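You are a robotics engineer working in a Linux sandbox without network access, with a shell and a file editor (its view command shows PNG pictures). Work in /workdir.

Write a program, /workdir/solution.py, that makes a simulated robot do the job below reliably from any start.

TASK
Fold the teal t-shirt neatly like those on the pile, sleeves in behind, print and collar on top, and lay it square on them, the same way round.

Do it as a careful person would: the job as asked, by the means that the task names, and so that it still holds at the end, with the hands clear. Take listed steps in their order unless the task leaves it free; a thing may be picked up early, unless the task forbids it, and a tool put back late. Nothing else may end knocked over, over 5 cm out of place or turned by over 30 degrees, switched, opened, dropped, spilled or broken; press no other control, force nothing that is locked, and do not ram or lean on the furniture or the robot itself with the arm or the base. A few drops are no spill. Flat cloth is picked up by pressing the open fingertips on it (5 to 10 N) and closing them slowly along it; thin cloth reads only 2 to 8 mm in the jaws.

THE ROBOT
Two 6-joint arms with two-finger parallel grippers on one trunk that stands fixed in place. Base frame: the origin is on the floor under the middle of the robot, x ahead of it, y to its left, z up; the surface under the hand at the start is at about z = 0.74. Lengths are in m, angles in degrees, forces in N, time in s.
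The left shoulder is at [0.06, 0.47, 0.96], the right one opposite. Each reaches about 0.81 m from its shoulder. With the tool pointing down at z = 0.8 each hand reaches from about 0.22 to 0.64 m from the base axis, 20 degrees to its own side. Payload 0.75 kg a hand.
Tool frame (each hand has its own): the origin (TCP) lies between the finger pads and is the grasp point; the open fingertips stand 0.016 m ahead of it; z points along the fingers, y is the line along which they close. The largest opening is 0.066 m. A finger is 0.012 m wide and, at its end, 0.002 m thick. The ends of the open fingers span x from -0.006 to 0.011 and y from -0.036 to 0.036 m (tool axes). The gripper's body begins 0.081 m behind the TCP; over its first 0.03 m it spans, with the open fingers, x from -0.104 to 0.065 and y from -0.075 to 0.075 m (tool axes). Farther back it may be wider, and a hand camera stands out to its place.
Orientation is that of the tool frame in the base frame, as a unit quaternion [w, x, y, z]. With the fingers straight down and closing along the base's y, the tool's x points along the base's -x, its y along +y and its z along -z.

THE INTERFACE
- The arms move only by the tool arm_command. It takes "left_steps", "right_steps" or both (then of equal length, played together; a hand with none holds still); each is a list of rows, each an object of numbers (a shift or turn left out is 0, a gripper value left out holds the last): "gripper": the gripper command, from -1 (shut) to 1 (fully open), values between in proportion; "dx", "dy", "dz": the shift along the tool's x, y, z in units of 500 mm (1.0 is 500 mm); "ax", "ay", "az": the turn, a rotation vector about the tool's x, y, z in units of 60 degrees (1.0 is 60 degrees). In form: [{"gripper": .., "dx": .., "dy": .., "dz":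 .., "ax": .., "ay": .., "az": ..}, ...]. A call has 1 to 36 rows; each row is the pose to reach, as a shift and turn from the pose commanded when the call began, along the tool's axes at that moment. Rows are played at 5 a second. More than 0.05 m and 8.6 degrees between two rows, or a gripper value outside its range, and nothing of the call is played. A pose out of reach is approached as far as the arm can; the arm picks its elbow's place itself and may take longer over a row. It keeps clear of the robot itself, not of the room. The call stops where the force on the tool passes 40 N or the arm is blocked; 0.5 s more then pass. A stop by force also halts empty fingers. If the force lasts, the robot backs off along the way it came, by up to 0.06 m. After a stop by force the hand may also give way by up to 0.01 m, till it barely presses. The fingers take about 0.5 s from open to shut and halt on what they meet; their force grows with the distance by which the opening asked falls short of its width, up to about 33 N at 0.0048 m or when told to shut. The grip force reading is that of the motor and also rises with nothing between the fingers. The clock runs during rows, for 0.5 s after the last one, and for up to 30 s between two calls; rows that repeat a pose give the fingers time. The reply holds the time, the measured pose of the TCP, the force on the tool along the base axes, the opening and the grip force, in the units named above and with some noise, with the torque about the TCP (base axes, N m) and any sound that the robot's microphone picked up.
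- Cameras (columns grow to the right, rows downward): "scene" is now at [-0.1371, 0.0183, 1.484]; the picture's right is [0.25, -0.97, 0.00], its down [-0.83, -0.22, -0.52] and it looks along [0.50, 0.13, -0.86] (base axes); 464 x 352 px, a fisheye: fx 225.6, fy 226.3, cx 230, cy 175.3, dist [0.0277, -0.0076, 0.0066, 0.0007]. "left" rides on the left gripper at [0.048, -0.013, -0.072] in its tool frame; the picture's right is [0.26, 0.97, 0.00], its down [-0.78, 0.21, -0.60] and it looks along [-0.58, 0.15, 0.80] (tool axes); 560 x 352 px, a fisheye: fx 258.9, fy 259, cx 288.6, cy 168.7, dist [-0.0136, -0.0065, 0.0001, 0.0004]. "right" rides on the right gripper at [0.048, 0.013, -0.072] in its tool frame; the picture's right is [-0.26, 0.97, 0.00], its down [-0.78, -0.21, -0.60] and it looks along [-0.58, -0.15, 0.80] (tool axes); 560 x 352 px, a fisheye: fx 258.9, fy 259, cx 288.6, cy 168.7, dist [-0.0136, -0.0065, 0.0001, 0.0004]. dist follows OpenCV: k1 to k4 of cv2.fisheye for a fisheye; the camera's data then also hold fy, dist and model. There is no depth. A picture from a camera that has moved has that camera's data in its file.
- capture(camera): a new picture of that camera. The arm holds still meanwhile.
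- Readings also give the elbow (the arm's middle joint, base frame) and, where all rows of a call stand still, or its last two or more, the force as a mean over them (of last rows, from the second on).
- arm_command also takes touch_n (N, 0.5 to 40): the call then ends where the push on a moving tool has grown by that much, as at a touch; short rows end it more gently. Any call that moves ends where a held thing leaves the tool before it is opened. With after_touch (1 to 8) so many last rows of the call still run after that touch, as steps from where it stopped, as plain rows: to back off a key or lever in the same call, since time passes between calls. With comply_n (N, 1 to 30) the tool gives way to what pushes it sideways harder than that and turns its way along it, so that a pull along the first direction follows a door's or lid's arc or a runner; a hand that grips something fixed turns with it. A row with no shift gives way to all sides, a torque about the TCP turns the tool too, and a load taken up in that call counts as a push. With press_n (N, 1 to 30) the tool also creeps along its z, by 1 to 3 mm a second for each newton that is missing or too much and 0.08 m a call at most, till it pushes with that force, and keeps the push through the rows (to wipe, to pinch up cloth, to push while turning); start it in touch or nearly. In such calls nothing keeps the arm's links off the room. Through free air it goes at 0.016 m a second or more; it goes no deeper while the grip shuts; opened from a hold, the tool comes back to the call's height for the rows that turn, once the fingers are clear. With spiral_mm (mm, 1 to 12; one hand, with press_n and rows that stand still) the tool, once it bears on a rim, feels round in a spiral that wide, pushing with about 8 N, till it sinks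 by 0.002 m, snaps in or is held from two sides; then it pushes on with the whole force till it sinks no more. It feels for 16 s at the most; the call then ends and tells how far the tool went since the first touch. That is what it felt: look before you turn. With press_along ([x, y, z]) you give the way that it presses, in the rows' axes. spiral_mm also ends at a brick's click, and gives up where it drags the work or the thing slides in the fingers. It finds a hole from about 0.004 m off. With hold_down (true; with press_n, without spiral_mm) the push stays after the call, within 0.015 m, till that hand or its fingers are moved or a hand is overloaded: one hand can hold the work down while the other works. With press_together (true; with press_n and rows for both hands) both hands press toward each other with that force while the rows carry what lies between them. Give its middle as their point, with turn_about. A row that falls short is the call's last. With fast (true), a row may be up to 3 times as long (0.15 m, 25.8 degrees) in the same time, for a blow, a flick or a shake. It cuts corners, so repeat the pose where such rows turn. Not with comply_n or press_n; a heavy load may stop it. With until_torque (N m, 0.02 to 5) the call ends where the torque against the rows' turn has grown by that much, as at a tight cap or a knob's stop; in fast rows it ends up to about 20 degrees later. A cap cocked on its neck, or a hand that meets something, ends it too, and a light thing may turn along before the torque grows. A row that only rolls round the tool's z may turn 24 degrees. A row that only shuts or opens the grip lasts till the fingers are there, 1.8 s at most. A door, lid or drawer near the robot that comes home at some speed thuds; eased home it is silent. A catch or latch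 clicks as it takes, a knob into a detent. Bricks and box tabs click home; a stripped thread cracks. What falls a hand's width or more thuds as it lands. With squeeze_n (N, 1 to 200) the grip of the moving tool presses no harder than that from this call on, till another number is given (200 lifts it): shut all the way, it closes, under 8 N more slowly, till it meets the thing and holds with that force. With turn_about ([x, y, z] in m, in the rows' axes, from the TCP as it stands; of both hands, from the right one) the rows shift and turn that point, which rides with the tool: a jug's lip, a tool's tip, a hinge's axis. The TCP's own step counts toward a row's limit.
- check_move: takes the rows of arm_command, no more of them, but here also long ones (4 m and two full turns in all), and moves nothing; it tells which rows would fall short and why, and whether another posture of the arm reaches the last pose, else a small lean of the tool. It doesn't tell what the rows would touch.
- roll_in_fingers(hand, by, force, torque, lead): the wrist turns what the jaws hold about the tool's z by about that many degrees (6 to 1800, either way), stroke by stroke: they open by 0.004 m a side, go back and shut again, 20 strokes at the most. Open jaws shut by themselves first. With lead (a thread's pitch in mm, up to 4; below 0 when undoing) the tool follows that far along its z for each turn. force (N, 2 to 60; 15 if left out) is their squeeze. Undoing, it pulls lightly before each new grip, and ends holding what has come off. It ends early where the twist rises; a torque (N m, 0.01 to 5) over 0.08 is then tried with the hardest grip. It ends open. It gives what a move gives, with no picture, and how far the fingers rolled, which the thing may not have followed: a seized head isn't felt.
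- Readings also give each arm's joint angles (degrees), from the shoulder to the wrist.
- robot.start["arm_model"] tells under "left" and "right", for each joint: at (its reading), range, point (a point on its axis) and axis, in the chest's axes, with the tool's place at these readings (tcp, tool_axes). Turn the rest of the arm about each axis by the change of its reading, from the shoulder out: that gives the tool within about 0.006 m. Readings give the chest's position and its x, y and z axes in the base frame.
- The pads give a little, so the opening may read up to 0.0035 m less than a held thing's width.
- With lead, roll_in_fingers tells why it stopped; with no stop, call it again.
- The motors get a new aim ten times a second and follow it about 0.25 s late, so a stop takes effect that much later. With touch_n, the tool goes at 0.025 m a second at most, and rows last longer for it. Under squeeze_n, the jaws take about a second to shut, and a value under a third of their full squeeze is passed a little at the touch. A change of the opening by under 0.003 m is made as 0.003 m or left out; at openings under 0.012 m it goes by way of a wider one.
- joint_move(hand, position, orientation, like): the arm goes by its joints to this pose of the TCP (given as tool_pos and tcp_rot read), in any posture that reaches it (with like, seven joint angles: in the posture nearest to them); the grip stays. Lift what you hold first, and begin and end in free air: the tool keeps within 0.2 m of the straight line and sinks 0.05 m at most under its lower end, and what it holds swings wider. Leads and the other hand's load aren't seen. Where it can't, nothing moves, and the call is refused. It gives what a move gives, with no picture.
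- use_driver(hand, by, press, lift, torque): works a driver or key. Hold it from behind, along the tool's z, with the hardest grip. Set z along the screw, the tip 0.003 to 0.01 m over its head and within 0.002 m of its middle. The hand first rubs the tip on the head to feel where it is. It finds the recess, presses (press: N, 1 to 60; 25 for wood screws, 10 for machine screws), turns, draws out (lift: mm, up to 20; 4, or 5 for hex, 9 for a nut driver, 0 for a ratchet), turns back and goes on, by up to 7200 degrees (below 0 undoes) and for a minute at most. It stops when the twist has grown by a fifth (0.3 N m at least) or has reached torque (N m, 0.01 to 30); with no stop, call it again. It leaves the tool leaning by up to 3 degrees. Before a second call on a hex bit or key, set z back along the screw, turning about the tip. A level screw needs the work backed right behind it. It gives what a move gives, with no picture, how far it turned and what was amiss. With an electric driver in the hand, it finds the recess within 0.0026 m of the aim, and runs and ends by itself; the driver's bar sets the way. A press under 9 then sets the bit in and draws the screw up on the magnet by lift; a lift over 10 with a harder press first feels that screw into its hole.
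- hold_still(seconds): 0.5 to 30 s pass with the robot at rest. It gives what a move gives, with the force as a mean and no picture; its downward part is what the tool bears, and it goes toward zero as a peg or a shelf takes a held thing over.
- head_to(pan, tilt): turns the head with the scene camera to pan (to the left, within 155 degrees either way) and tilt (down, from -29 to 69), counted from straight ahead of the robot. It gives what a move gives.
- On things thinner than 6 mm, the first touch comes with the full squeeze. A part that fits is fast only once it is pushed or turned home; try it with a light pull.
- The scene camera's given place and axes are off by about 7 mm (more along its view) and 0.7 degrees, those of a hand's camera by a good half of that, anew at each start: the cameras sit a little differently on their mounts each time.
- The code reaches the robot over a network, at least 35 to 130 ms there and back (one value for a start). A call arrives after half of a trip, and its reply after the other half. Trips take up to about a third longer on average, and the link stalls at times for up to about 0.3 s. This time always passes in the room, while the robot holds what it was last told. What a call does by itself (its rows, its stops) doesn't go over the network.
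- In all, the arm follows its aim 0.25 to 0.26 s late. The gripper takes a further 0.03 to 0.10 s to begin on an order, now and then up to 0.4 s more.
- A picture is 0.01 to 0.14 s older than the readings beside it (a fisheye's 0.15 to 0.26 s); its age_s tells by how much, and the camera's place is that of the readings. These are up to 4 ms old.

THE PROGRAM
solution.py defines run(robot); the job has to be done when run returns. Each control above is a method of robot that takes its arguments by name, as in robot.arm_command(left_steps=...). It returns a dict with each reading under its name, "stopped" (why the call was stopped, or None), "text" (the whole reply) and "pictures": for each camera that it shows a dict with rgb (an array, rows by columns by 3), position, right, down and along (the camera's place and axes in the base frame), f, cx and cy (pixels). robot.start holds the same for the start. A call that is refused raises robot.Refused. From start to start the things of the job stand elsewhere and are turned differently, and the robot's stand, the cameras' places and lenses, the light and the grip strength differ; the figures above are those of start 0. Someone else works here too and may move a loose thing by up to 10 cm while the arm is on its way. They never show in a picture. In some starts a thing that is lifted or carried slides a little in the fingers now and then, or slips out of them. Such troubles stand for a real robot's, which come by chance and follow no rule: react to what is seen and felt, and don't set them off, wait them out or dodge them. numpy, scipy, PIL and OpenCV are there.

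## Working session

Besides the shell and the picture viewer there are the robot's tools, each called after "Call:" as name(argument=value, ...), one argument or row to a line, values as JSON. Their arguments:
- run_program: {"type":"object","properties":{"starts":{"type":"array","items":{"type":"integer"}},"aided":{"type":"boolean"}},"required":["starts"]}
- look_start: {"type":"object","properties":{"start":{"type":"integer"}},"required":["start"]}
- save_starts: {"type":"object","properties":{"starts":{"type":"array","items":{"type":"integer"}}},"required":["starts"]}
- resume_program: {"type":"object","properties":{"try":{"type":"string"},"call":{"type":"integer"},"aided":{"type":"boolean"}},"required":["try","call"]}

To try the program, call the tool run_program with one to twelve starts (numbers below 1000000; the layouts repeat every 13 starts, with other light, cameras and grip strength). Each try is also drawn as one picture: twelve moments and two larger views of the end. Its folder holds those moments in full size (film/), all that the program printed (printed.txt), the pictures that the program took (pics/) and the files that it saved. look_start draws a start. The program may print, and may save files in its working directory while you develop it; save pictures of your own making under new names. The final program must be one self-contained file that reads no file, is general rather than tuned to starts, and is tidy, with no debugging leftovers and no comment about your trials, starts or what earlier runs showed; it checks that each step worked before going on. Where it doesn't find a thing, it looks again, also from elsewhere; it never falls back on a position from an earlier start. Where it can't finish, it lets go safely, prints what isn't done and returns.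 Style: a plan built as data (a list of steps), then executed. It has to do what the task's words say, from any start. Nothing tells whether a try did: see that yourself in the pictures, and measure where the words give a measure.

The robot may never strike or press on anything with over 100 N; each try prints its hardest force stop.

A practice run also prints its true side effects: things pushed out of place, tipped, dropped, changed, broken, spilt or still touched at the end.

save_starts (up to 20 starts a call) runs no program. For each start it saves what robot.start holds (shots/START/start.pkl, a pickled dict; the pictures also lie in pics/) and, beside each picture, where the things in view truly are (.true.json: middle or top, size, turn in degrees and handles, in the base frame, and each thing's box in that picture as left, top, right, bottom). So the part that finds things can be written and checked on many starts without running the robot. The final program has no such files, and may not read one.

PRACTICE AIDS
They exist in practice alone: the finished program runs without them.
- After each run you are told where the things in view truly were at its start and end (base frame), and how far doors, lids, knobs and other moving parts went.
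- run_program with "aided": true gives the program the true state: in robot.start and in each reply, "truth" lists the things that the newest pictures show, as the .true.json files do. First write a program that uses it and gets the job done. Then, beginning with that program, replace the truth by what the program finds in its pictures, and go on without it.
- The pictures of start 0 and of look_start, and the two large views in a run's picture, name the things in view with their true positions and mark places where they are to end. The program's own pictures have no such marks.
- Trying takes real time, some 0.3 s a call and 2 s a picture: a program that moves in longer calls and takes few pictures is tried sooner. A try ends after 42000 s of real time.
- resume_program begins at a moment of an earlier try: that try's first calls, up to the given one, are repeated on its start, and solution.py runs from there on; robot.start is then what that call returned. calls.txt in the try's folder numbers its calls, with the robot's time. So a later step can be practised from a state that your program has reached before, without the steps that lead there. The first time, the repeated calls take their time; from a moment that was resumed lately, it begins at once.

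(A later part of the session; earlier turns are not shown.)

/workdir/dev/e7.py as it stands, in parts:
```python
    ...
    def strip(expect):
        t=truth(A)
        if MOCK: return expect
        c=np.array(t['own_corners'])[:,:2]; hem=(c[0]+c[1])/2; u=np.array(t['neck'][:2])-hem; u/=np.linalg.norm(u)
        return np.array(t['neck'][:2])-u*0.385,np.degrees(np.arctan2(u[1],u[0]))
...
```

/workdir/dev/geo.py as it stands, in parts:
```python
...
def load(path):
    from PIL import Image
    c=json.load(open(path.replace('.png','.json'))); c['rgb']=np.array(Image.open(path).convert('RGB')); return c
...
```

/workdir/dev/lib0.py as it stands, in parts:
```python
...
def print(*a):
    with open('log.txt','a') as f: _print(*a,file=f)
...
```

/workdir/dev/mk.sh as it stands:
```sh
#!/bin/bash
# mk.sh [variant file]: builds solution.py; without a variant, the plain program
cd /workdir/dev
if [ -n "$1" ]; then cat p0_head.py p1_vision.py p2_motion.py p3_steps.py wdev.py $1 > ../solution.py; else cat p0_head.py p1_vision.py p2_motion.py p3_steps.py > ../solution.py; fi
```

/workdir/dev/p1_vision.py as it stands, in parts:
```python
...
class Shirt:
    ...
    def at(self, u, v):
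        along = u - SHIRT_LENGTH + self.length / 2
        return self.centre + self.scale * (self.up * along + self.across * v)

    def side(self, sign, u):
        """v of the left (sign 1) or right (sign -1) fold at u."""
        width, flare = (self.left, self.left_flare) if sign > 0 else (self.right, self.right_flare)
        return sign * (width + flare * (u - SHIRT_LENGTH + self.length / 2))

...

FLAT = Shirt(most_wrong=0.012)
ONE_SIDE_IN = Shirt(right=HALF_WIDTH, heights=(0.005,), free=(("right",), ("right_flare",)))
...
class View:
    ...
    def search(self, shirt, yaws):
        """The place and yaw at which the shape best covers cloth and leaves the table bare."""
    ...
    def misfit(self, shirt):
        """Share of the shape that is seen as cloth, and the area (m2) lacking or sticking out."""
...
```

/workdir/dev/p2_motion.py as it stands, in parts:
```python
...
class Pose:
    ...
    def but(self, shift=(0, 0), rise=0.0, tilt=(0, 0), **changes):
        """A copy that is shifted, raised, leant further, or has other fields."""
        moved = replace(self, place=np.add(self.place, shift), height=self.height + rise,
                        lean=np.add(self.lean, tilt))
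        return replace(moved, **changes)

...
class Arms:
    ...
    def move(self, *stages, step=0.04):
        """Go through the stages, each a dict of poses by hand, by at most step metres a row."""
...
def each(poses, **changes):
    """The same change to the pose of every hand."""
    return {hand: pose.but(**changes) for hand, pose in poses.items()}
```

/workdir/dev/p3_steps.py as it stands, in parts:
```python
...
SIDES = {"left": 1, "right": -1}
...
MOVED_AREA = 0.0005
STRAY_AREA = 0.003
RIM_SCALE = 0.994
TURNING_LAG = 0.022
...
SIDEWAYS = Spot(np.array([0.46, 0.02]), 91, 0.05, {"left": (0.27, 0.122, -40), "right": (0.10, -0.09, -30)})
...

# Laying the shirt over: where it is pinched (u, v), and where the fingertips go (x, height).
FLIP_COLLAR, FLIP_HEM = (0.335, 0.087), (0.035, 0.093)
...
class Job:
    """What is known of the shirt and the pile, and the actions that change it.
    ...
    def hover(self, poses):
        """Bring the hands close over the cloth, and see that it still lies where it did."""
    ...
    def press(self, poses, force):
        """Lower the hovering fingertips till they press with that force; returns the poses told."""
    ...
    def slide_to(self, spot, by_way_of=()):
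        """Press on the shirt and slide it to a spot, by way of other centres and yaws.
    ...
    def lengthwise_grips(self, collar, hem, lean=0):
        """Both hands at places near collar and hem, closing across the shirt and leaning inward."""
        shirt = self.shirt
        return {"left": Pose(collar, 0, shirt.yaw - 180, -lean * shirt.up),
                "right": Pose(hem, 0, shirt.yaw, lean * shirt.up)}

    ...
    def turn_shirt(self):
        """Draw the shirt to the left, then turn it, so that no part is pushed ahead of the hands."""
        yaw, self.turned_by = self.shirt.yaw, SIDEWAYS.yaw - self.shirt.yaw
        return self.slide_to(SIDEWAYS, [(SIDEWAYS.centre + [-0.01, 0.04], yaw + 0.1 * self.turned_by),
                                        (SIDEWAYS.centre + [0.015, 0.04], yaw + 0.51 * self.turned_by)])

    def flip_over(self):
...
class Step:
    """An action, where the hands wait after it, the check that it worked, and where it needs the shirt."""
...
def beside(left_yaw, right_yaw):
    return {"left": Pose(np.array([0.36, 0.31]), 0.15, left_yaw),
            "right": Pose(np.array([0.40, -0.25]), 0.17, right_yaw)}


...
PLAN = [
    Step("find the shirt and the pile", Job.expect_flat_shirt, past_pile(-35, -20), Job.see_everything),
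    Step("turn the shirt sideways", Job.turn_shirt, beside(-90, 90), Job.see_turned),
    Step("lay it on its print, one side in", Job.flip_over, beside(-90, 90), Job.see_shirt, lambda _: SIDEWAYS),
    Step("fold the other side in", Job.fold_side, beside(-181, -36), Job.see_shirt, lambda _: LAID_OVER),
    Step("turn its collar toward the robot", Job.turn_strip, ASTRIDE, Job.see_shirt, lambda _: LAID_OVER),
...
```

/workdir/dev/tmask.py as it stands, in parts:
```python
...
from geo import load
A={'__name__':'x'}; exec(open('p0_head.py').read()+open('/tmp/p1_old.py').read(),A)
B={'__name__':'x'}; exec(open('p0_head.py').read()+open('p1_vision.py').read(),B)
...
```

```bash
cd /workdir; cat dev/wdev.py; cat dev/v20.py; cat dev/st.py; cat dev/mock2.py; ls runs; ls runs/020* | head -30
```

```text
import json,traceback
def note(*a):
    with open('log.txt','a') as f:
        print(*[(f"xy=({x.x:.3f},{x.y:.3f}) yaw={x.yaw:.1f} l={x.left:.3f} r={x.right:.3f} fl={x.left_flare:.3f} fr={x.right_flare:.3f} len={x.length:.3f}" if isinstance(x,Shirt) else np.round(x,4) if isinstance(x,(tuple,np.ndarray)) else x) for x in a],file=f)
class Spy:
    def __init__(s,r): s.r=r; s.start=r.start; s.Refused=r.Refused; s.truth=[]; s.n={'scene':0,'right':0,'left':0}; s.tag='look'
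    def __getattr__(s,k): return getattr(s.r,k)
    def capture(s,camera):
        o=s.r.capture(camera=camera); s.truth=o.get('truth',[]); s.n[camera]+=1; note('PIC',camera,s.n[camera],s.tag); s.tag='look'
        for t in s.truth:
            if t['name']=='teal t-shirt' and camera=='scene': note('TRUTH',t['own_corners'],t['neck'],'top',t['top_z'],'corners',t['corners'],'mid',t['centre'],'open',t['lies_open'])
        F=[(*t['centre'],t['yaw']+90) for t in sorted(s.truth,key=lambda t:-t['centre'][2]) if t['name'].startswith('folded')]
        if F: note('TOP',*F)
        if F and 'pile' not in s.n and F[0][2]>0.78: s.n['pile']=1; note('PILE',F[0][0],F[0][1],F[0][3])
        return o
def _wrap(cls,name,before=None,after=None):
    f=getattr(cls,name)
    def g(s,*a,**k):
        if before: before(s,*a,**k)
        try: r=f(s,*a,**k)
        except Exception as e:
            note('EXC',name,str(e)[-150:]); raise
        if after: after(s,r,*a,**k)
        return r
    setattr(cls,name,g)
_play=Arms.play
def play(s,rows):
    opens=any(s.aim[h].opening==0 and rows[-1][h].opening>0 for h in rows[0]); shuts=any(s.aim[h].opening>0 and rows[-1][h].opening==0 for h in rows[0])
    if opens: snap(s.robot,'scene','held')
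    try:
        _play(s,rows)
    finally:
        note(f" t={s.reply['time_s']:.1f}",*[f"{h[0]} aim={np.round(rows[-1][h].place,3)} h={rows[-1][h].height:.3f} err={np.round((s.measured(h).tip-rows[-1][h].tip)*1000).astype(int)} Fz={s.reply[h+'_contact_force'][2]} w={s.reply[h+'_width']}" for h in rows[0]])
Arms.play=play; STEP=[None]
def snap(robot,cam,tag): robot.tag=tag; robot.capture(camera=cam)
_wrap(Job,'carry_out',before=lambda s,step:(note('==',step.action.__name__),STEP.__setitem__(0,step.action.__name__)),after=lambda s,r,step:note('DONE',s.shirt,'| pile',s.pile,'cor',s.correction[:2],'dz',round(s.correction[2],4),*getattr(s,'error',())))
_wrap(Job,'hover',before=lambda s,p:setattr(s.robot,'tag','hover'))
_wrap(View,'misfit',after=lambda s,r,shirt:note('fit',shirt,r))
_wrap(View,'change_since',after=lambda s,r,e:note('change',round(r,5)))
_wrap(View,'corner',after=lambda s,r,near,d,**k:note('corner',r,r-near))
_wrap(View,'find_print',after=lambda s,r,*a:note('print',*r))
_wrap(Job,'print_error',after=lambda s,r,v:note('perr',*r))
_wrap(View,'edge',after=lambda s,r,near,d:note('edge',r,round(float((r-near)@d),4)))
_wrap(Job,'carry'); _wrap(Job,'slide_to'); _wrap(Job,'pinch')
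SPOT=[]
def overview(job,tag):
    SPOT.append(job.pile.centre+0.012*job.pile.up)
    yaw=110; p=Pose(np.zeros(2),0,yaw,heading(yaw+180)*52,WIDE); cam=p.tcp+p.axes@np.array([0.048,0.013,-0.072])
    job.arms.move({'right':p.but(shift=SPOT[0]-cam[:2]+[-0.025,0],height=0.82+0.34-cam[2])},step=0.045)
    snap(job.robot,'right',tag)
_bp=Job.bring_to_pile
def bring_to_pile(job):
    if not SPOT: overview(job,'before'); job.park(job.waiting)
    return _bp(job)
PLAN[-2]=replace(PLAN[-2],action=bring_to_pile)
JOBS=[]
_wrap(Job,'__init__',after=lambda s,r,robot:JOBS.append(s))
def layout(robot):
    T=[t for t in robot.start['truth'] if t['name']=='teal t-shirt'][0]
    LAY=[(0.423,0.035),(0.453,0.061),(0.423,0.016),(0.474,-0.041),(0.495,-0.087),(0.484,0.015),(0.426,-0.061),(0.441,-0.047),(0.433,-0.077),(0.433,-0.076),(0.428,0.04),(0.502,-0.089),(0.401,0.07)]
    return int(np.argmin([np.hypot(T['centre'][0]-a,T['centre'][1]-b) for a,b in LAY]))
_run=run
def run(robot):
    k=layout(robot); variant(k); note('variant',k)
    _run(Spy(robot))
    if STEP[0]=='draw_on_pile': overview(JOBS[-1],'final')
SHIFT={}
def _displace(name):
    f=getattr(Job,name)
    def g(job):
        e=f(job)
        if name in SHIFT:
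            d=SHIFT.pop(name); job.park(beside(-90,90) if name!='turn_strip' else ASTRIDE); job.from_any_side(Job.see_shirt,e)
            sp={'flip_over':LAID_OVER,'turn_strip':COLLAR_NEAR}[name]; e=job.slide_to(replace(sp,centre=sp.centre+d[:2],yaw=sp.yaw+d[2]))
        return e
    g.__name__=name
    PLAN[:]=[replace(s,action=g) if s.action.__name__==name else s for s in PLAN]
_displace('flip_over'); _displace('turn_strip')
def variant(k):
    k=min(k,8) if k<10 else k-1
    globals().update([dict(),dict(HALF_ARC=0.22,SHOULDER_GOAL=(-0.002,0.013)),dict(DRAW_HEIGHT=0.135)][k%3])
    SHIFT.clear(); SHIFT.update({4:{'flip_over':(-0.06,0.05,10)},7:{'turn_strip':(0.03,-0.06,-10)}}.get(k,{}))
import sys,glob,os,re
from geo import *
# st.py RUN cols res step:tag[:n] ... : rectified scene pictures by step and tag (look, hover, held)
runs=sorted(glob.glob(f'/workdir/runs/{sys.argv[1]}*'),key=lambda r:int(r.split('start')[1])); cols=int(sys.argv[2]); res=float(sys.argv[3])
if os.environ.get('S'): runs=[r for r in runs if r.split('start')[1] in os.environ['S'].split(',')]
xr=tuple(map(float,os.environ.get('XR','0.24,0.68').split(','))); yr=tuple(map(float,os.environ.get('YR','-0.22,0.26').split(','))); z=float(os.environ.get('Z',0.748))
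ims=[]
def pics(r):
    out=[]; step=None
    for l in open(r+'/log.txt'):
        if l.startswith('=='): step=l.split()[1]
        if l.startswith('PIC scene'): out.append((step,l.split()[3]))
    return list(zip(out,sorted(glob.glob(r+'/pics/*_scene.png'))[1:]))
if __name__=='__main__':
  for r in runs:
    P=pics(r)
    for spec in sys.argv[4:]:
        s,t,*n=spec.split(':'); fs=[f for k,f in P if k==(s,t)]
        if n and n[0]=='all': pass
        else: fs=fs[int(n[0]):][:1] if n else fs[-1:]
        for f in fs or [None]:
            if f is None: ims.append(None); continue
            im=top(load(f),z,xr,yr,res); im=np.clip(im*(235/np.percentile(im,97)),0,255).astype(np.uint8)
            for x in np.arange(0,1,0.1):
                for y in np.arange(-0.7,0.6,0.1): cv2.circle(im,(int((yr[1]-y)/res),int((xr[1]-x)/res)),1,(255,0,0),-1)
            cv2.putText(im,r.split('start')[1]+' '+os.path.basename(f)[:3],(3,14),0,0.5,(120,0,0)); ims.append(im)
  z0=[i for i in ims if i is not None][0]*0; ims=[z0 if i is None else i for i in ims]
  while len(ims)%cols: ims.append(z0)
  save('/workdir/dev/t.png',np.vstack([np.hstack(ims[i:i+cols]) for i in range(0,len(ims),cols)]))
import sys,pickle,json,os,numpy as np
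from scipy.spatial.transform import Rotation as Rot
L={}; exec(open('/workdir/dev/lib0.py').read(),L)
G={'__name__':'__main__'}; exec(compile(open('/workdir/solution.py').read(),'sol','exec'),G)
if not os.environ.get('V'): G['note']=lambda *a:None
SEEN=set(); FLOOR=[0.745]
class Mock:
    class Refused(Exception): pass
    def __init__(s,k):
        s.k=k; s.start=pickle.load(open(f'/workdir/shots/{k}/start.pkl','rb')); s.tr=json.load(open(f'/workdir/shots/{k}/pics/000_scene.true.json'))['things']; s.start['truth']=s.tr
        s.st=dict(s.start); s.st['stopped']=None; s.n=0; s.t=0; s.q={}
        s.c={h:(np.array(s.st[h+'_tool_pos']),L['quat_R'](s.st[h+'_tcp_rot'])) for h in ('left','right')}
    def head_to(s,**k): return s.st
    def capture(s,**k): return dict(s.st,truth=s.tr)
    def arm_command(s,**kw):
        s.n+=1; s.t+=0.6+0.2*max(len(v) for k,v in kw.items() if k.endswith('steps'))
        for h in ('left','right'):
            if h+'_steps' not in kw: continue
            p0,R0=s.c[h]; pp,Rp=p0,R0; msg=None
            for i,r in enumerate(kw[h+'_steps']):
                p=p0+R0@np.array([r['dx'],r['dy'],r['dz']])*0.5; R=R0@Rot.from_rotvec(np.array([r['ax'],r['ay'],r['az']])*np.radians(60)).as_matrix()
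                dv=np.degrees(Rot.from_matrix(Rp.T@R).as_rotvec()); dp=np.linalg.norm(p-pp)
                if dp>0.05 or np.linalg.norm(dv)>8.6: msg=('step',dp,dv)
                q=L['ik'](h,p,R)
                if q is None: msg=('far',np.round(p,3))
                elif (q<L['LO']+2).any() or (q>L['HI']-2).any() or (h in s.q and abs(q-s.q[h]).max()>45): msg=('limit',np.round(p,3),np.round(q))
                if q is not None: s.q[h]=q
                pp,Rp=p,R
            if msg and (s.k,h,sys._getframe(4).f_lineno) not in SEEN:
                SEEN.add((s.k,h,sys._getframe(4).f_lineno))
                f=sys._getframe(); ls=[]
                while f:
                    if f.f_code.co_filename=='sol' and f.f_code.co_name not in('play','move','run'): ls.append(f'{f.f_code.co_name}:{f.f_lineno}')
                    f=f.f_back
                print(s.k,h,msg,[l for l in ls if l[:2]!='g:'])
            s.c[h]=(p,R); s.st[h+'_tool_pos']=list(p); s.st[h+'_tcp_rot']=list(np.roll(Rot.from_matrix(R).as_quat(),1)); s.st[h+'_contact_force']=[0,0,max(0,(FLOOR[0]-(p+R@[0.0025,0,0.016])[2])*1000)]; s.st[h+'_width']=max(0.004,(r['gripper']+1)*0.033)
        return dict(s.st)
J=G['Job']; View=G['View']; Cam=G['Camera']; cache={}
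def look(j):
    if j.robot.k not in cache: cache[j.robot.k]=View(Cam(j.robot.start['pictures']['scene'],np.zeros(6)))
    return cache[j.robot.k]
def see_shirt(j,e): j.shirt=e.moved(e.centre,91 if 80<e.yaw<100 else e.yaw)
sp=J.see_pile
J.look=look; J.see_shirt=see_shirt; J.see_pile=lambda j: j.pile or sp(j); View.corner=View.edge=lambda s,n,d,**k:n; J.error=(np.array([0.01,0.01]),-8); J.shirt_view=property(lambda j:j.view,lambda j,v:None); _fp=View.find_print; View.find_print=lambda s,p,n,h:_fp(s,p,n,h) if h==G['PILE_HEIGHT'] else (n+[0.02,0.02],0)
G['PLAN'][:]=[G['replace'](s,check=see_shirt) if s.check.__name__ in ('see_shirt','see_turned','see_on_pile') else s for s in G['PLAN']]
View.change_since=lambda s,e:0
_co=J.carry_out
def co(j,step):
    FLOOR[0]=0.815 if 'square' in step.action.__name__ else 0.745
    return _co(j,step)
J.carry_out=co
os.chdir('/tmp'); P0={k:v for k,v in G.items() if k.isupper() and k not in('JOBS','SPOT','STEP')}
for k in map(int,sys.argv[1:]):
    G.update(P0); m=Mock(k); G['print']=lambda t:'lies folded' in t or print(k,t); G['run'](m); print(k,'time',round(m.t),end='; ')
002_start12
003_start0
003_start12
003_start5
004_start0
004_start1
004_start10
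004_start11
004_start2
004_start3
004_start4
004_start7
005_start4
006_start0
006_start1
006_start10
006_start11
006_start12
006_start2
006_start3
006_start4
006_start5
006_start6
006_start7
006_start8
007_start0
007_start1
007_start10
007_start12
007_start2
007_start3
007_start4
007_start5
007_start6
007_start7
007_start8
007_start9
008_start0
008_start1
008_start10
008_start12
008_start2
008_start3
008_start4
008_start5
008_start6
008_start7
008_start8
008_start9
009_start26
009_start27
009_start28
009_start29
009_start30
009_start31
009_start32
009_start34
009_start35
009_start36
009_start37
009_start38
010_start34
011_start26
012_start39
012_start40
012_start41
012_start42
012_start43
012_start44
012_start45
012_start46
012_start47
012_start48
012_start49
012_start50
013_start52
013_start53
013_start54
013_start55
013_start56
013_start57
013_start58
013_start59
013_start61
013_start62
013_start63
013_start64
014_start65
014_start66
014_start67
014_start68
014_start69
014_start70
014_start71
014_start72
014_start73
014_start75
014_start76
014_start77
015_start78
015_start79
015_start80
015_start81
015_start82
015_start83
015_start84
015_start85
015_start86
015_start88
015_start89
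015_start90
016_start101
016_start102
016_start103
016_start91
016_start92
016_start93
016_start94
016_start95
016_start96
016_start97
016_start98
016_start99
017_start104
017_start105
017_start106
017_start107
017_start108
017_start109
017_start110
017_start111
017_start112
017_start114
017_start115
017_start116
018_start117
018_start118
018_start119
018_start120
018_start121
018_start122
018_start123
018_start124
018_start125
018_start127
018_start128
018_start129
019_start130
019_start131
019_start132
019_start133
019_start134
019_start135
019_start136
019_start137
019_start138
019_start140
019_start141
019_start142
020_start143
020_start144
020_start145
020_start146
020_start147
020_start148
020_start149
020_start150
020_start151
020_start153
020_start154
020_start155
x
runs/020_start143:
calls.txt
film
film.png
log.txt
pics
printed.txt
solution.py

runs/020_start144:
calls.txt
film
film.png
log.txt
pics
printed.txt
solution.py

runs/020_start145:
calls.txt
film
film.png
log.txt
pics
printed.txt
solution.py

runs/020_start146:
calls.txt
film
```

```bash
cd /workdir/dev; S=62,75,88,101,114,127,140,153 XR=0.18,0.74 YR=-0.24,0.30 python3 st.py 0 8 0.0028 turn_shirt:look; cp t.png t2.png; S=62,75,88,101,114,127,140,153 XR=0.18,0.74 YR=-0.24,0.30 python3 st.py 0 8 0.0028 turn_shirt:hover; cp t.png t3.png; python3 - <<'E'
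import cv2,numpy as np
a=cv2.imread('t3.png');b=cv2.imread('t2.png');cv2.imwrite('t.png',np.vstack([a,b]))
E
grep -A12 "== turn_shirt" ../runs/020_start153/log.txt | cut -c1-260; grep -A20 "== turn_shirt" ../runs/020_start153/log.txt | tail -8| cut -c1-260
```

```text
== turn_shirt
 t=8.7 l aim=[0.451 0.166] h=0.020 err=[ 4 -1  8] Fz=3.5 w=0.0399 r aim=[ 0.348 -0.085] h=0.020 err=[3 3 6] Fz=3.5 w=0.0402
PIC scene 2 hover
TRUTH [[0.189, 0.127, 0.742], [0.275, -0.162, 0.742], [0.591, -0.152, 0.743], [0.46, 0.29, 0.743]] [0.601, 0.091, 0.742] top 0.749 corners [[0.591, -0.152, 0.743], [0.46, 0.29, 0.743], [0.189, 0.127, 0.742], [0.275, -0.162, 0.742]] mid [0.428, 0.04, 0.742] ope
TOP [  0.351  -0.337   0.791 -24.   ] [  0.35   -0.334   0.77  -23.   ] [  0.342  -0.337   0.75  -26.   ]
change 0.0
 t=9.9 l aim=[0.448 0.166] h=-0.002 err=[5 0 7] Fz=3.5 w=0.0399 r aim=[ 0.344 -0.088] h=-0.002 err=[5 3 6] Fz=3.5 w=0.0402
 t=10.7 l aim=[0.448 0.166] h=-0.006 err=[6 0 9] Fz=5.8 w=0.0399 r aim=[ 0.344 -0.088] h=-0.006 err=[5 4 8] Fz=4.5 w=0.0399
 t=11.5 l aim=[0.448 0.166] h=-0.008 err=[ 6  0 10] Fz=10.2 w=0.0396 r aim=[ 0.344 -0.088] h=-0.009 err=[ 5  4 11] Fz=9.7 w=0.0399
 t=15.4 l aim=[0.327 0.096] h=-0.006 err=[9 3 9] Fz=8.3 w=0.0399 r aim=[ 0.56  -0.074] h=-0.007 err=[-1  9 12] Fz=8.2 w=0.0399
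 t=16.6 l aim=[0.327 0.096] h=0.060 err=[  1   6 -10] Fz=-5.0 w=0.0399 r aim=[ 0.56  -0.074] h=0.060 err=[ -8   2 -19] Fz=-5.5 w=0.0396
 t=21.4 l aim=[0.36 0.31] h=0.150 err=[ 0 -4  0] Fz=-1.2 w=0.0399 r aim=[ 0.4  -0.25] h=0.170 err=[ 0  4 -2] Fz=-0.3 w=0.0396
PIC scene 3 look
TRUTH [[0.298, -0.155, 0.742], [0.597, -0.166, 0.742], [0.688, 0.06, 0.742], [0.241, 0.161, 0.743]] [0.483, 0.19, 0.742] top 0.771 corners [[0.597, -0.166, 0.742], [0.535, 0.193, 0.742], [0.232, 0.153, 0.743], [0.298, -0.155, 0.742]] mid [0.456, 0.025, 0.744] 
TOP [  0.351  -0.337   0.791 -24.   ] [  0.35   -0.334   0.77  -23.   ] [  0.342  -0.337   0.75  -26.   ]
fit xy=(0.450,0.021) yaw=86.2 l=0.300 r=0.300 fl=0.000 fr=0.000 len=0.385 [0.8776 0.0098]
fit xy=(0.459,0.027) yaw=87.4 l=0.300 r=0.300 fl=0.000 fr=0.000 len=0.385 [0.8757 0.0107]
DONE xy=(0.459,0.027) yaw=87.4 l=0.300 r=0.300 fl=0.000 fr=0.000 len=0.385 | pile xy=(0.336,-0.345) yaw=-24.9 l=0.085 r=0.085 fl=0.000 fr=0.000 len=0.180 cor [0.0051 0.0059] dz 0.0013
== flip_over
 t=23.8 l aim=[0.379 0.174] h=0.018 err=[3 1 8] Fz=3.5 w=0.0369 r aim=[ 0.359 -0.126] h=0.018 err=[3 2 6] Fz=3.7 w=0.0366
PIC scene 4 hover
```

View /workdir/dev/t.png

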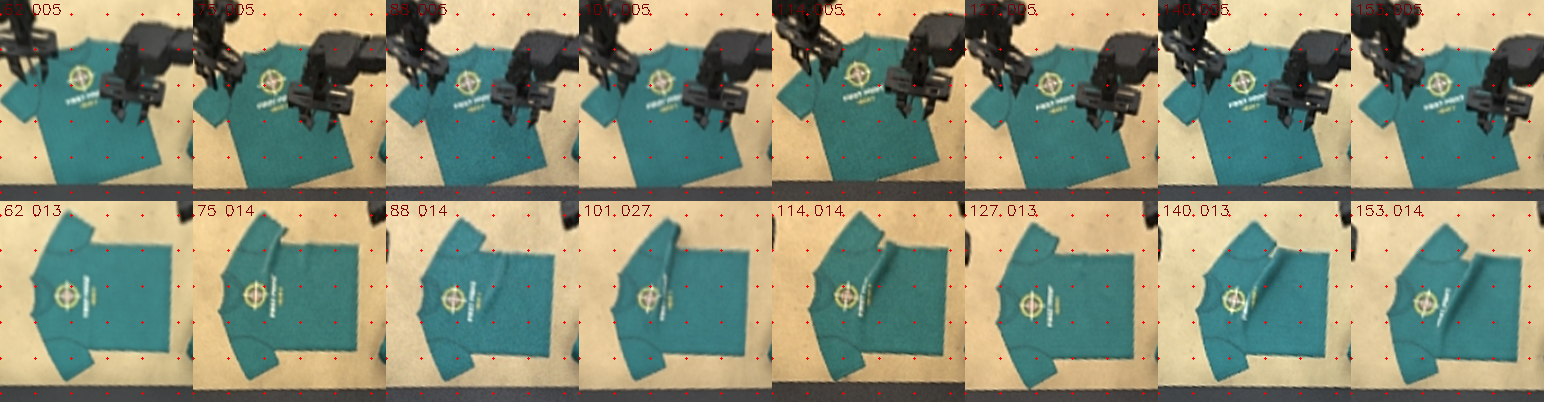

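```bash
cd /workdir/dev; python3 - <<'E'
import glob,re,collections
T=collections.defaultdict(list)
for r in sorted(glob.glob('../runs/01[3-9]*')+glob.glob('../runs/020*')):
    s=int(r.split('start')[1]); step=None; top=None; fit=None; y0=None; nxt=False
    for l in open(r+'/log.txt'):
        if l.startswith('=='): step=l.split()[1]
        if l.startswith('DONE') and y0 is None: y0=l[5:35]
        if step=='turn_shirt' and l.startswith('TRUTH'): top=float(re.search(r'top ([\d.]+)',l)[1])
        if step=='turn_shirt' and l.startswith('fit'): fit=l.split()[-1].strip(']')
    T[s%13].append((s,top,fit,y0))
for k in sorted(T): print(k,T[k][-1][3],' '.join(f'{s}:{(t-0.742)*1000:.0f}/{f}' for s,t,f,_ in T[k] if t))
E
XR=0.18,0.74 YR=-0.24,0.30 python3 st.py 020 6 0.0021 turn_shirt:look
```

```text
0 xy=(0.411,0.043) yaw=10.9 l=0. 52:6/ 65:7/ 78:6/ 91:7/ 104:6/ 117:6/ 130:6/ 143:6/
1 xy=(0.446,0.063) yaw=1.8 l=0.3 53:6/2.000e-04 66:6/ 79:6/ 92:6/ 105:6/1.000e-04 118:6/ 131:6/2.000e-04 144:6/
2 xy=(0.416,0.014) yaw=-8.9 l=0. 54:7/0.0014 67:6/ 80:6/ 93:6/ 106:6/ 119:6/ 132:6/ 145:6/
3 xy=(0.461,-0.033) yaw=-2.3 l=0 55:7/5.000e-04 68:6/ 81:6/1.000e-04 94:6/ 107:6/ 120:6/2.0e-04 133:6/ 146:6/
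4 xy=(0.472,-0.076) yaw=14.2 l=0 56:6/ 69:6/ 82:6/8.000e-04 95:6/ 108:6/ 121:6/ 134:6/1.000e-04 147:6/
5 xy=(0.473,0.028) yaw=-20.0 l=0 57:7/ 70:6/3.000e-04 83:6/ 96:6/ 109:6/ 122:6/ 135:6/ 148:6/
6 xy=(0.428,-0.063) yaw=-1.6 l=0 58:6/ 71:6/ 84:6/ 97:6/ 110:6/ 123:6/ 136:6/ 149:6/
7 xy=(0.435,-0.056) yaw=9.1 l=0. 59:6/1.000e-04 72:6/1.000e-04 85:6/1.000e-04 98:7/ 111:6/ 124:6/ 137:6/2.000e-04 150:6/
8 xy=(0.432,-0.070) yaw=7.4 l=0. 73:6/ 86:6/ 99:6/ 112:6/ 125:6/ 138:6/ 151:6/
9 xy=(0.425,-0.071) yaw=7.0 l=0. 61:6/
10 xy=(0.411,0.027) yaw=16.3 l=0. 62:7/ 75:15/1.000e-04 88:13/0.0016 101:36/0.0062 114:26/0.0051 127:7/ 140:32/0.0106 153:29/0.0107
11 xy=(0.486,-0.098) yaw=1.7 l=0. 63:5/ 76:6/3.000e-04 89:6/1.000e-04 102:6/1.000e-04 115:6/2.000e-04 128:6/3.000e-04 141:6/ 154:6/1.000e-04
12 xy=(0.399,0.071) yaw=-1.1 l=0. 64:6/ 77:6/ 90:6/ 103:6/ 116:6/ 129:19/0.0014 142:6/ 155:6/
```

View /workdir/dev/t.png

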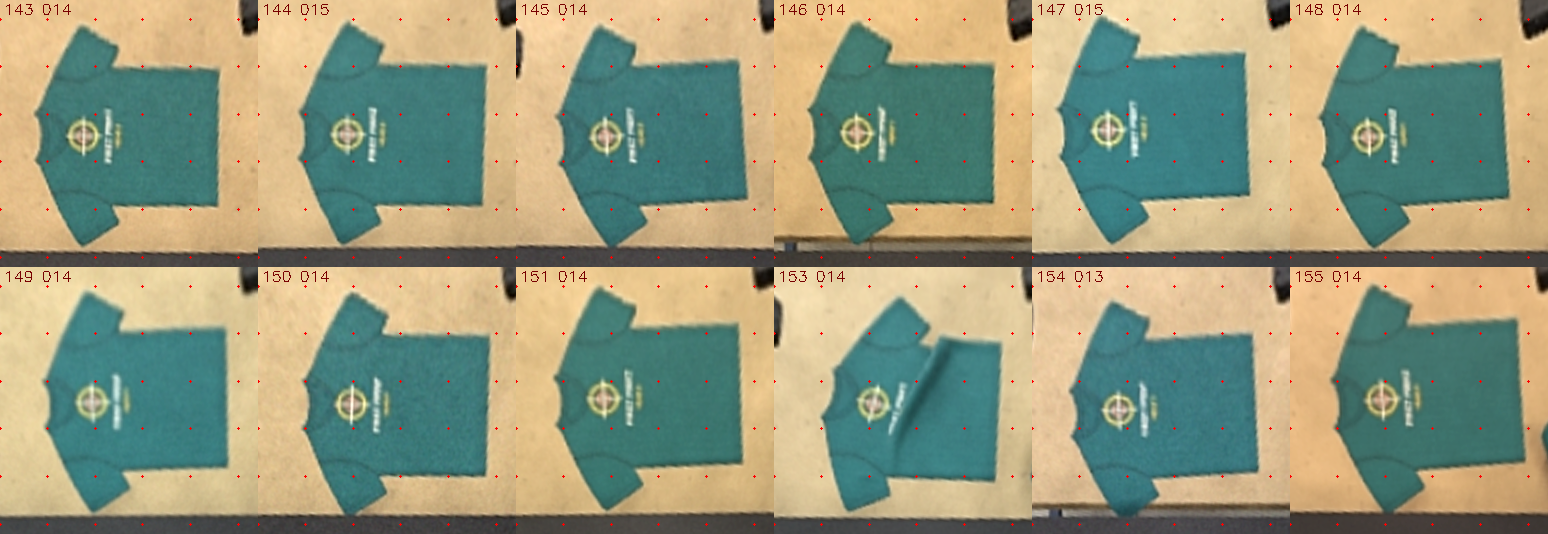

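```bash
cd /workdir; ls runs/020_start153/film; cat runs/020_start153/calls.txt | head -20; python3 - <<'E'
import cv2,glob,numpy as np
fs=sorted(glob.glob('/workdir/runs/020_start153/film/*'))
print([cv2.imread(f).shape for f in fs][:2])
ims=[cv2.imread(f) for f in fs[2:6]]
cv2.imwrite('/workdir/dev/t.png',np.vstack([np.hstack(ims[:2]),np.hstack(ims[2:])]))
E
```

```text
00_0s.png
01_4s.png
02_15s.png
03_21s.png
04_24s.png
05_34s.png
06_38s.png
07_40s.png
08_48s.png
09_48s.png
10_51s.png
11_54s.png
1 2.7 s arm_command
2 4.2 s head_to
3 4.2 s capture
4 8.7 s arm_command
5 8.8 s capture
6 9.9 s arm_command
7 10.7 s arm_command
8 11.5 s arm_command
9 15.4 s arm_command
10 16.6 s arm_command
11 21.4 s arm_command
12 21.5 s capture
13 23.8 s arm_command
14 23.9 s capture
15 25.6 s arm_command
16 26.6 s arm_command
17 34.0 s arm_command
18 34.1 s capture
19 35.9 s arm_command
20 37.9 s arm_command
[(400, 640, 3), (400, 640, 3)]
```

View /workdir/dev/t.png

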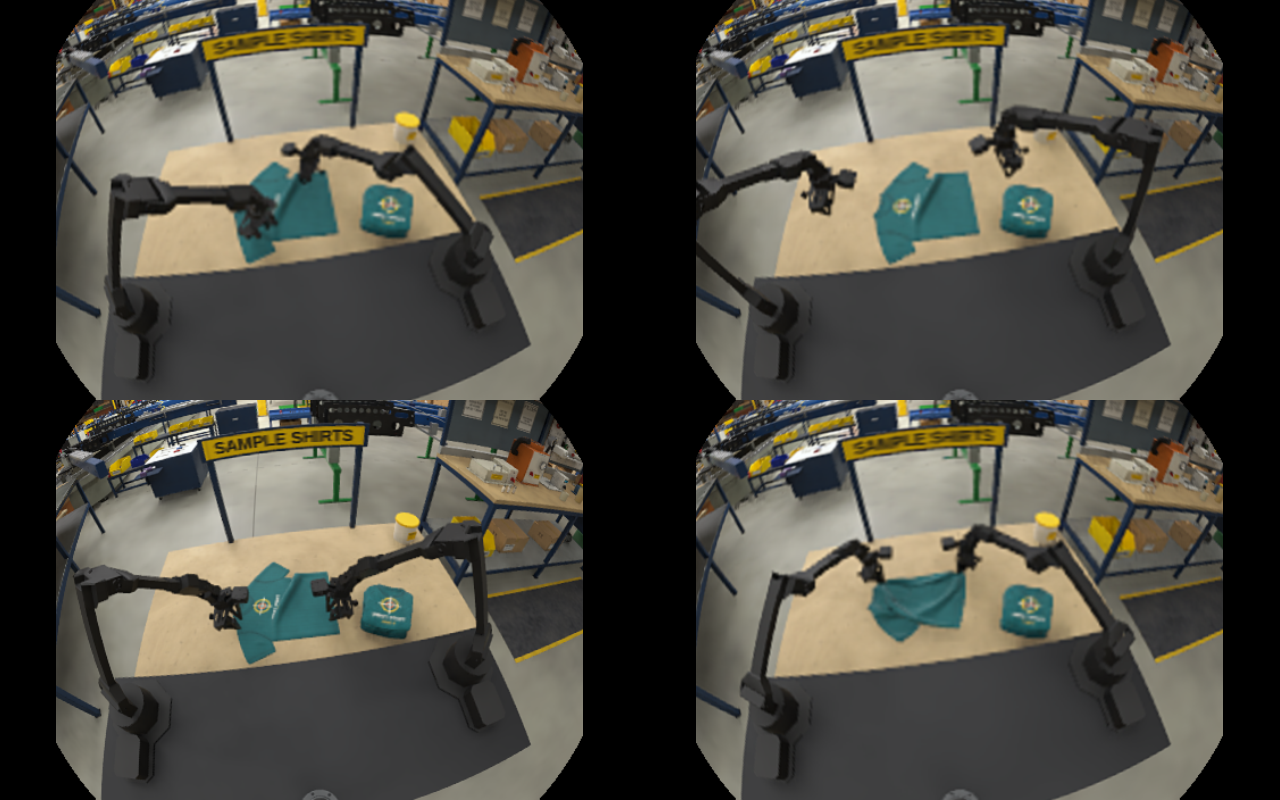

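```bash
cd /workdir/dev; mkdir -p old20; cp p0_head.py p1_vision.py p2_motion.py p3_steps.py wdev.py old20/
python3 - <<'E'
s=open('p3_steps.py').read()
s=s.replace('''        yaw, self.turned_by = self.shirt.yaw, SIDEWAYS.yaw - self.shirt.yaw
        return self.slide_to(SIDEWAYS, [(SIDEWAYS.centre + [-0.01, 0.04], yaw + 0.1 * self.turned_by),
                                        (SIDEWAYS.centre + [0.015, 0.04], yaw + 0.51 * self.turned_by)])
''','''        self.turned_by = SIDEWAYS.yaw - self.shirt.yaw
        way = [(np.array(centre), self.shirt.yaw + share * self.turned_by) for centre, share in TURN_WAY]
        return self.slide_to(SIDEWAYS, way)

    def smooth_out(self):
        """If turning has left a pleat, stroke collar and hem apart along the far side."""
        shirt = self.shirt
        if self.shirt_view.misfit(shirt)[1] > PLEAT_AREA:
            grips = self.lengthwise_grips(shirt.at(0.30, -0.10), shirt.at(0.07, -0.10), 24)
            pressed = self.press(self.hover(each(grips, rise=0.002)), 4.5)
            parted = {hand: pose.but(0.04 * SIDES[hand] * shirt.up, 0.002) for hand, pose in pressed.items()}
            self.arms.move(parted, step=0.015)
            self.arms.move(each(parted, height=0.06), step=0.03)
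        return replace(shirt, most_wrong=0.005)
''')
s=s.replace('''# Laying the shirt over:''','''# Turning the shirt: the centres that it passes, and the share of the turn that is done there.
TURN_WAY = (((0.45, 0.06), 0.1), ((0.475, 0.06), 0.51))

# Laying the shirt over:''')
s=s.replace("STRAY_AREA = 0.003\n","PLEAT_AREA = 0.001\nSTRAY_AREA = 0.003\n")
s=s.replace('''    Step("lay it on its print''','''    Step("smooth it out", Job.smooth_out, beside(-90, 90), Job.see_shirt),
    Step("lay it on its print''')
open('p3_steps.py','w').write(s)
s=open('p0_head.py').read()
E
sed -i 's/FLAT = Shirt(most_wrong=0.012)/FLAT = Shirt(most_wrong=0.018)/' p1_vision.py p0_head.py; grep -n "^FLAT = " p*.py
```

```text
p1_vision.py:81:FLAT = Shirt(most_wrong=0.018)
```

Call:
save_starts(
  starts=[166,179,192,205,218,231,244,257,270,283,296,309],
)

```text
shots/166: start.pkl, pics/000_scene.true.json, pics/000_right.true.json, pics/000_left.true.json
shots/179: start.pkl, pics/000_scene.true.json, pics/000_right.true.json, pics/000_left.true.json
shots/192: start.pkl, pics/000_scene.true.json, pics/000_right.true.json, pics/000_left.true.json
shots/205: start.pkl, pics/000_scene.true.json, pics/000_right.true.json, pics/000_left.true.json
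shots/218: start.pkl, pics/000_scene.true.json, pics/000_right.true.json, pics/000_left.true.json
shots/231: start.pkl, pics/000_scene.true.json, pics/000_right.true.json, pics/000_left.true.json
shots/244: start.pkl, pics/000_scene.true.json, pics/000_right.true.json, pics/000_left.true.json
shots/257: start.pkl, pics/000_scene.true.json, pics/000_right.true.json, pics/000_left.true.json
shots/270: start.pkl, pics/000_scene.true.json, pics/000_right.true.json, pics/000_left.true.json
shots/283: start.pkl, pics/000_scene.true.json, pics/000_right.true.json, pics/000_left.true.json
shots/296: start.pkl, pics/000_scene.true.json, pics/000_right.true.json, pics/000_left.true.json
shots/309: start.pkl, pics/000_scene.true.json, pics/000_right.true.json, pics/000_left.true.json
```

```bash
cd /workdir/dev; cat > tab.py <<'E'
import sys,pickle,numpy as np
print('STARTS=',{int(k):[round(float(v),5) for v in pickle.load(open(f'/workdir/shots/{k}/start.pkl','rb'))['pictures']['scene']['position']] for k in sys.argv[1:]})
print('''def which(robot):
    p=np.array(robot.start['pictures']['scene']['position'])
    return int(np.argmin([np.linalg.norm(p-v) for v in STARTS.values()]))''')
E
python3 tab.py 166 179 192 205 218 231 244 257 270 283 296 309 > v21.py
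cat >> v21.py <<'E'
layout=which
PLAN[:]=PLAN[:3]
def variant(k):
    H=SIDEWAYS.holds
    globals().update(PLEAT_AREA=-1)
    globals().update([dict(),
      dict(SIDEWAYS=replace(SIDEWAYS,holds={**H,'right':(0.135,-0.10,-30)})),
      dict(TURN_WAY=(((0.45,0.11),0.05),((0.475,0.095),0.45))),
      dict(SIDEWAYS=replace(SIDEWAYS,holds={'left':(0.30,0.122,-40),'right':(0.125,-0.10,-30)}),TURN_WAY=(((0.45,0.09),0.05),((0.475,0.08),0.45))),
      ][k%4])
E
./mk.sh v21.py; cd ..; python3 dev/mock2.py 166 179 192 205 | cut -c1-250; python3 -c "
exec(open('dev/v21.py').read().split('layout=')[0]);import numpy as np
P=np.array(list(STARTS.values()));D=np.linalg.norm(P[:,None]-P,axis=2)+np.eye(12);print(D.min())"
```

```text
166 time 25; 179 time 26; 192 time 25; 205 time 25; 
0.003505709628591613
```

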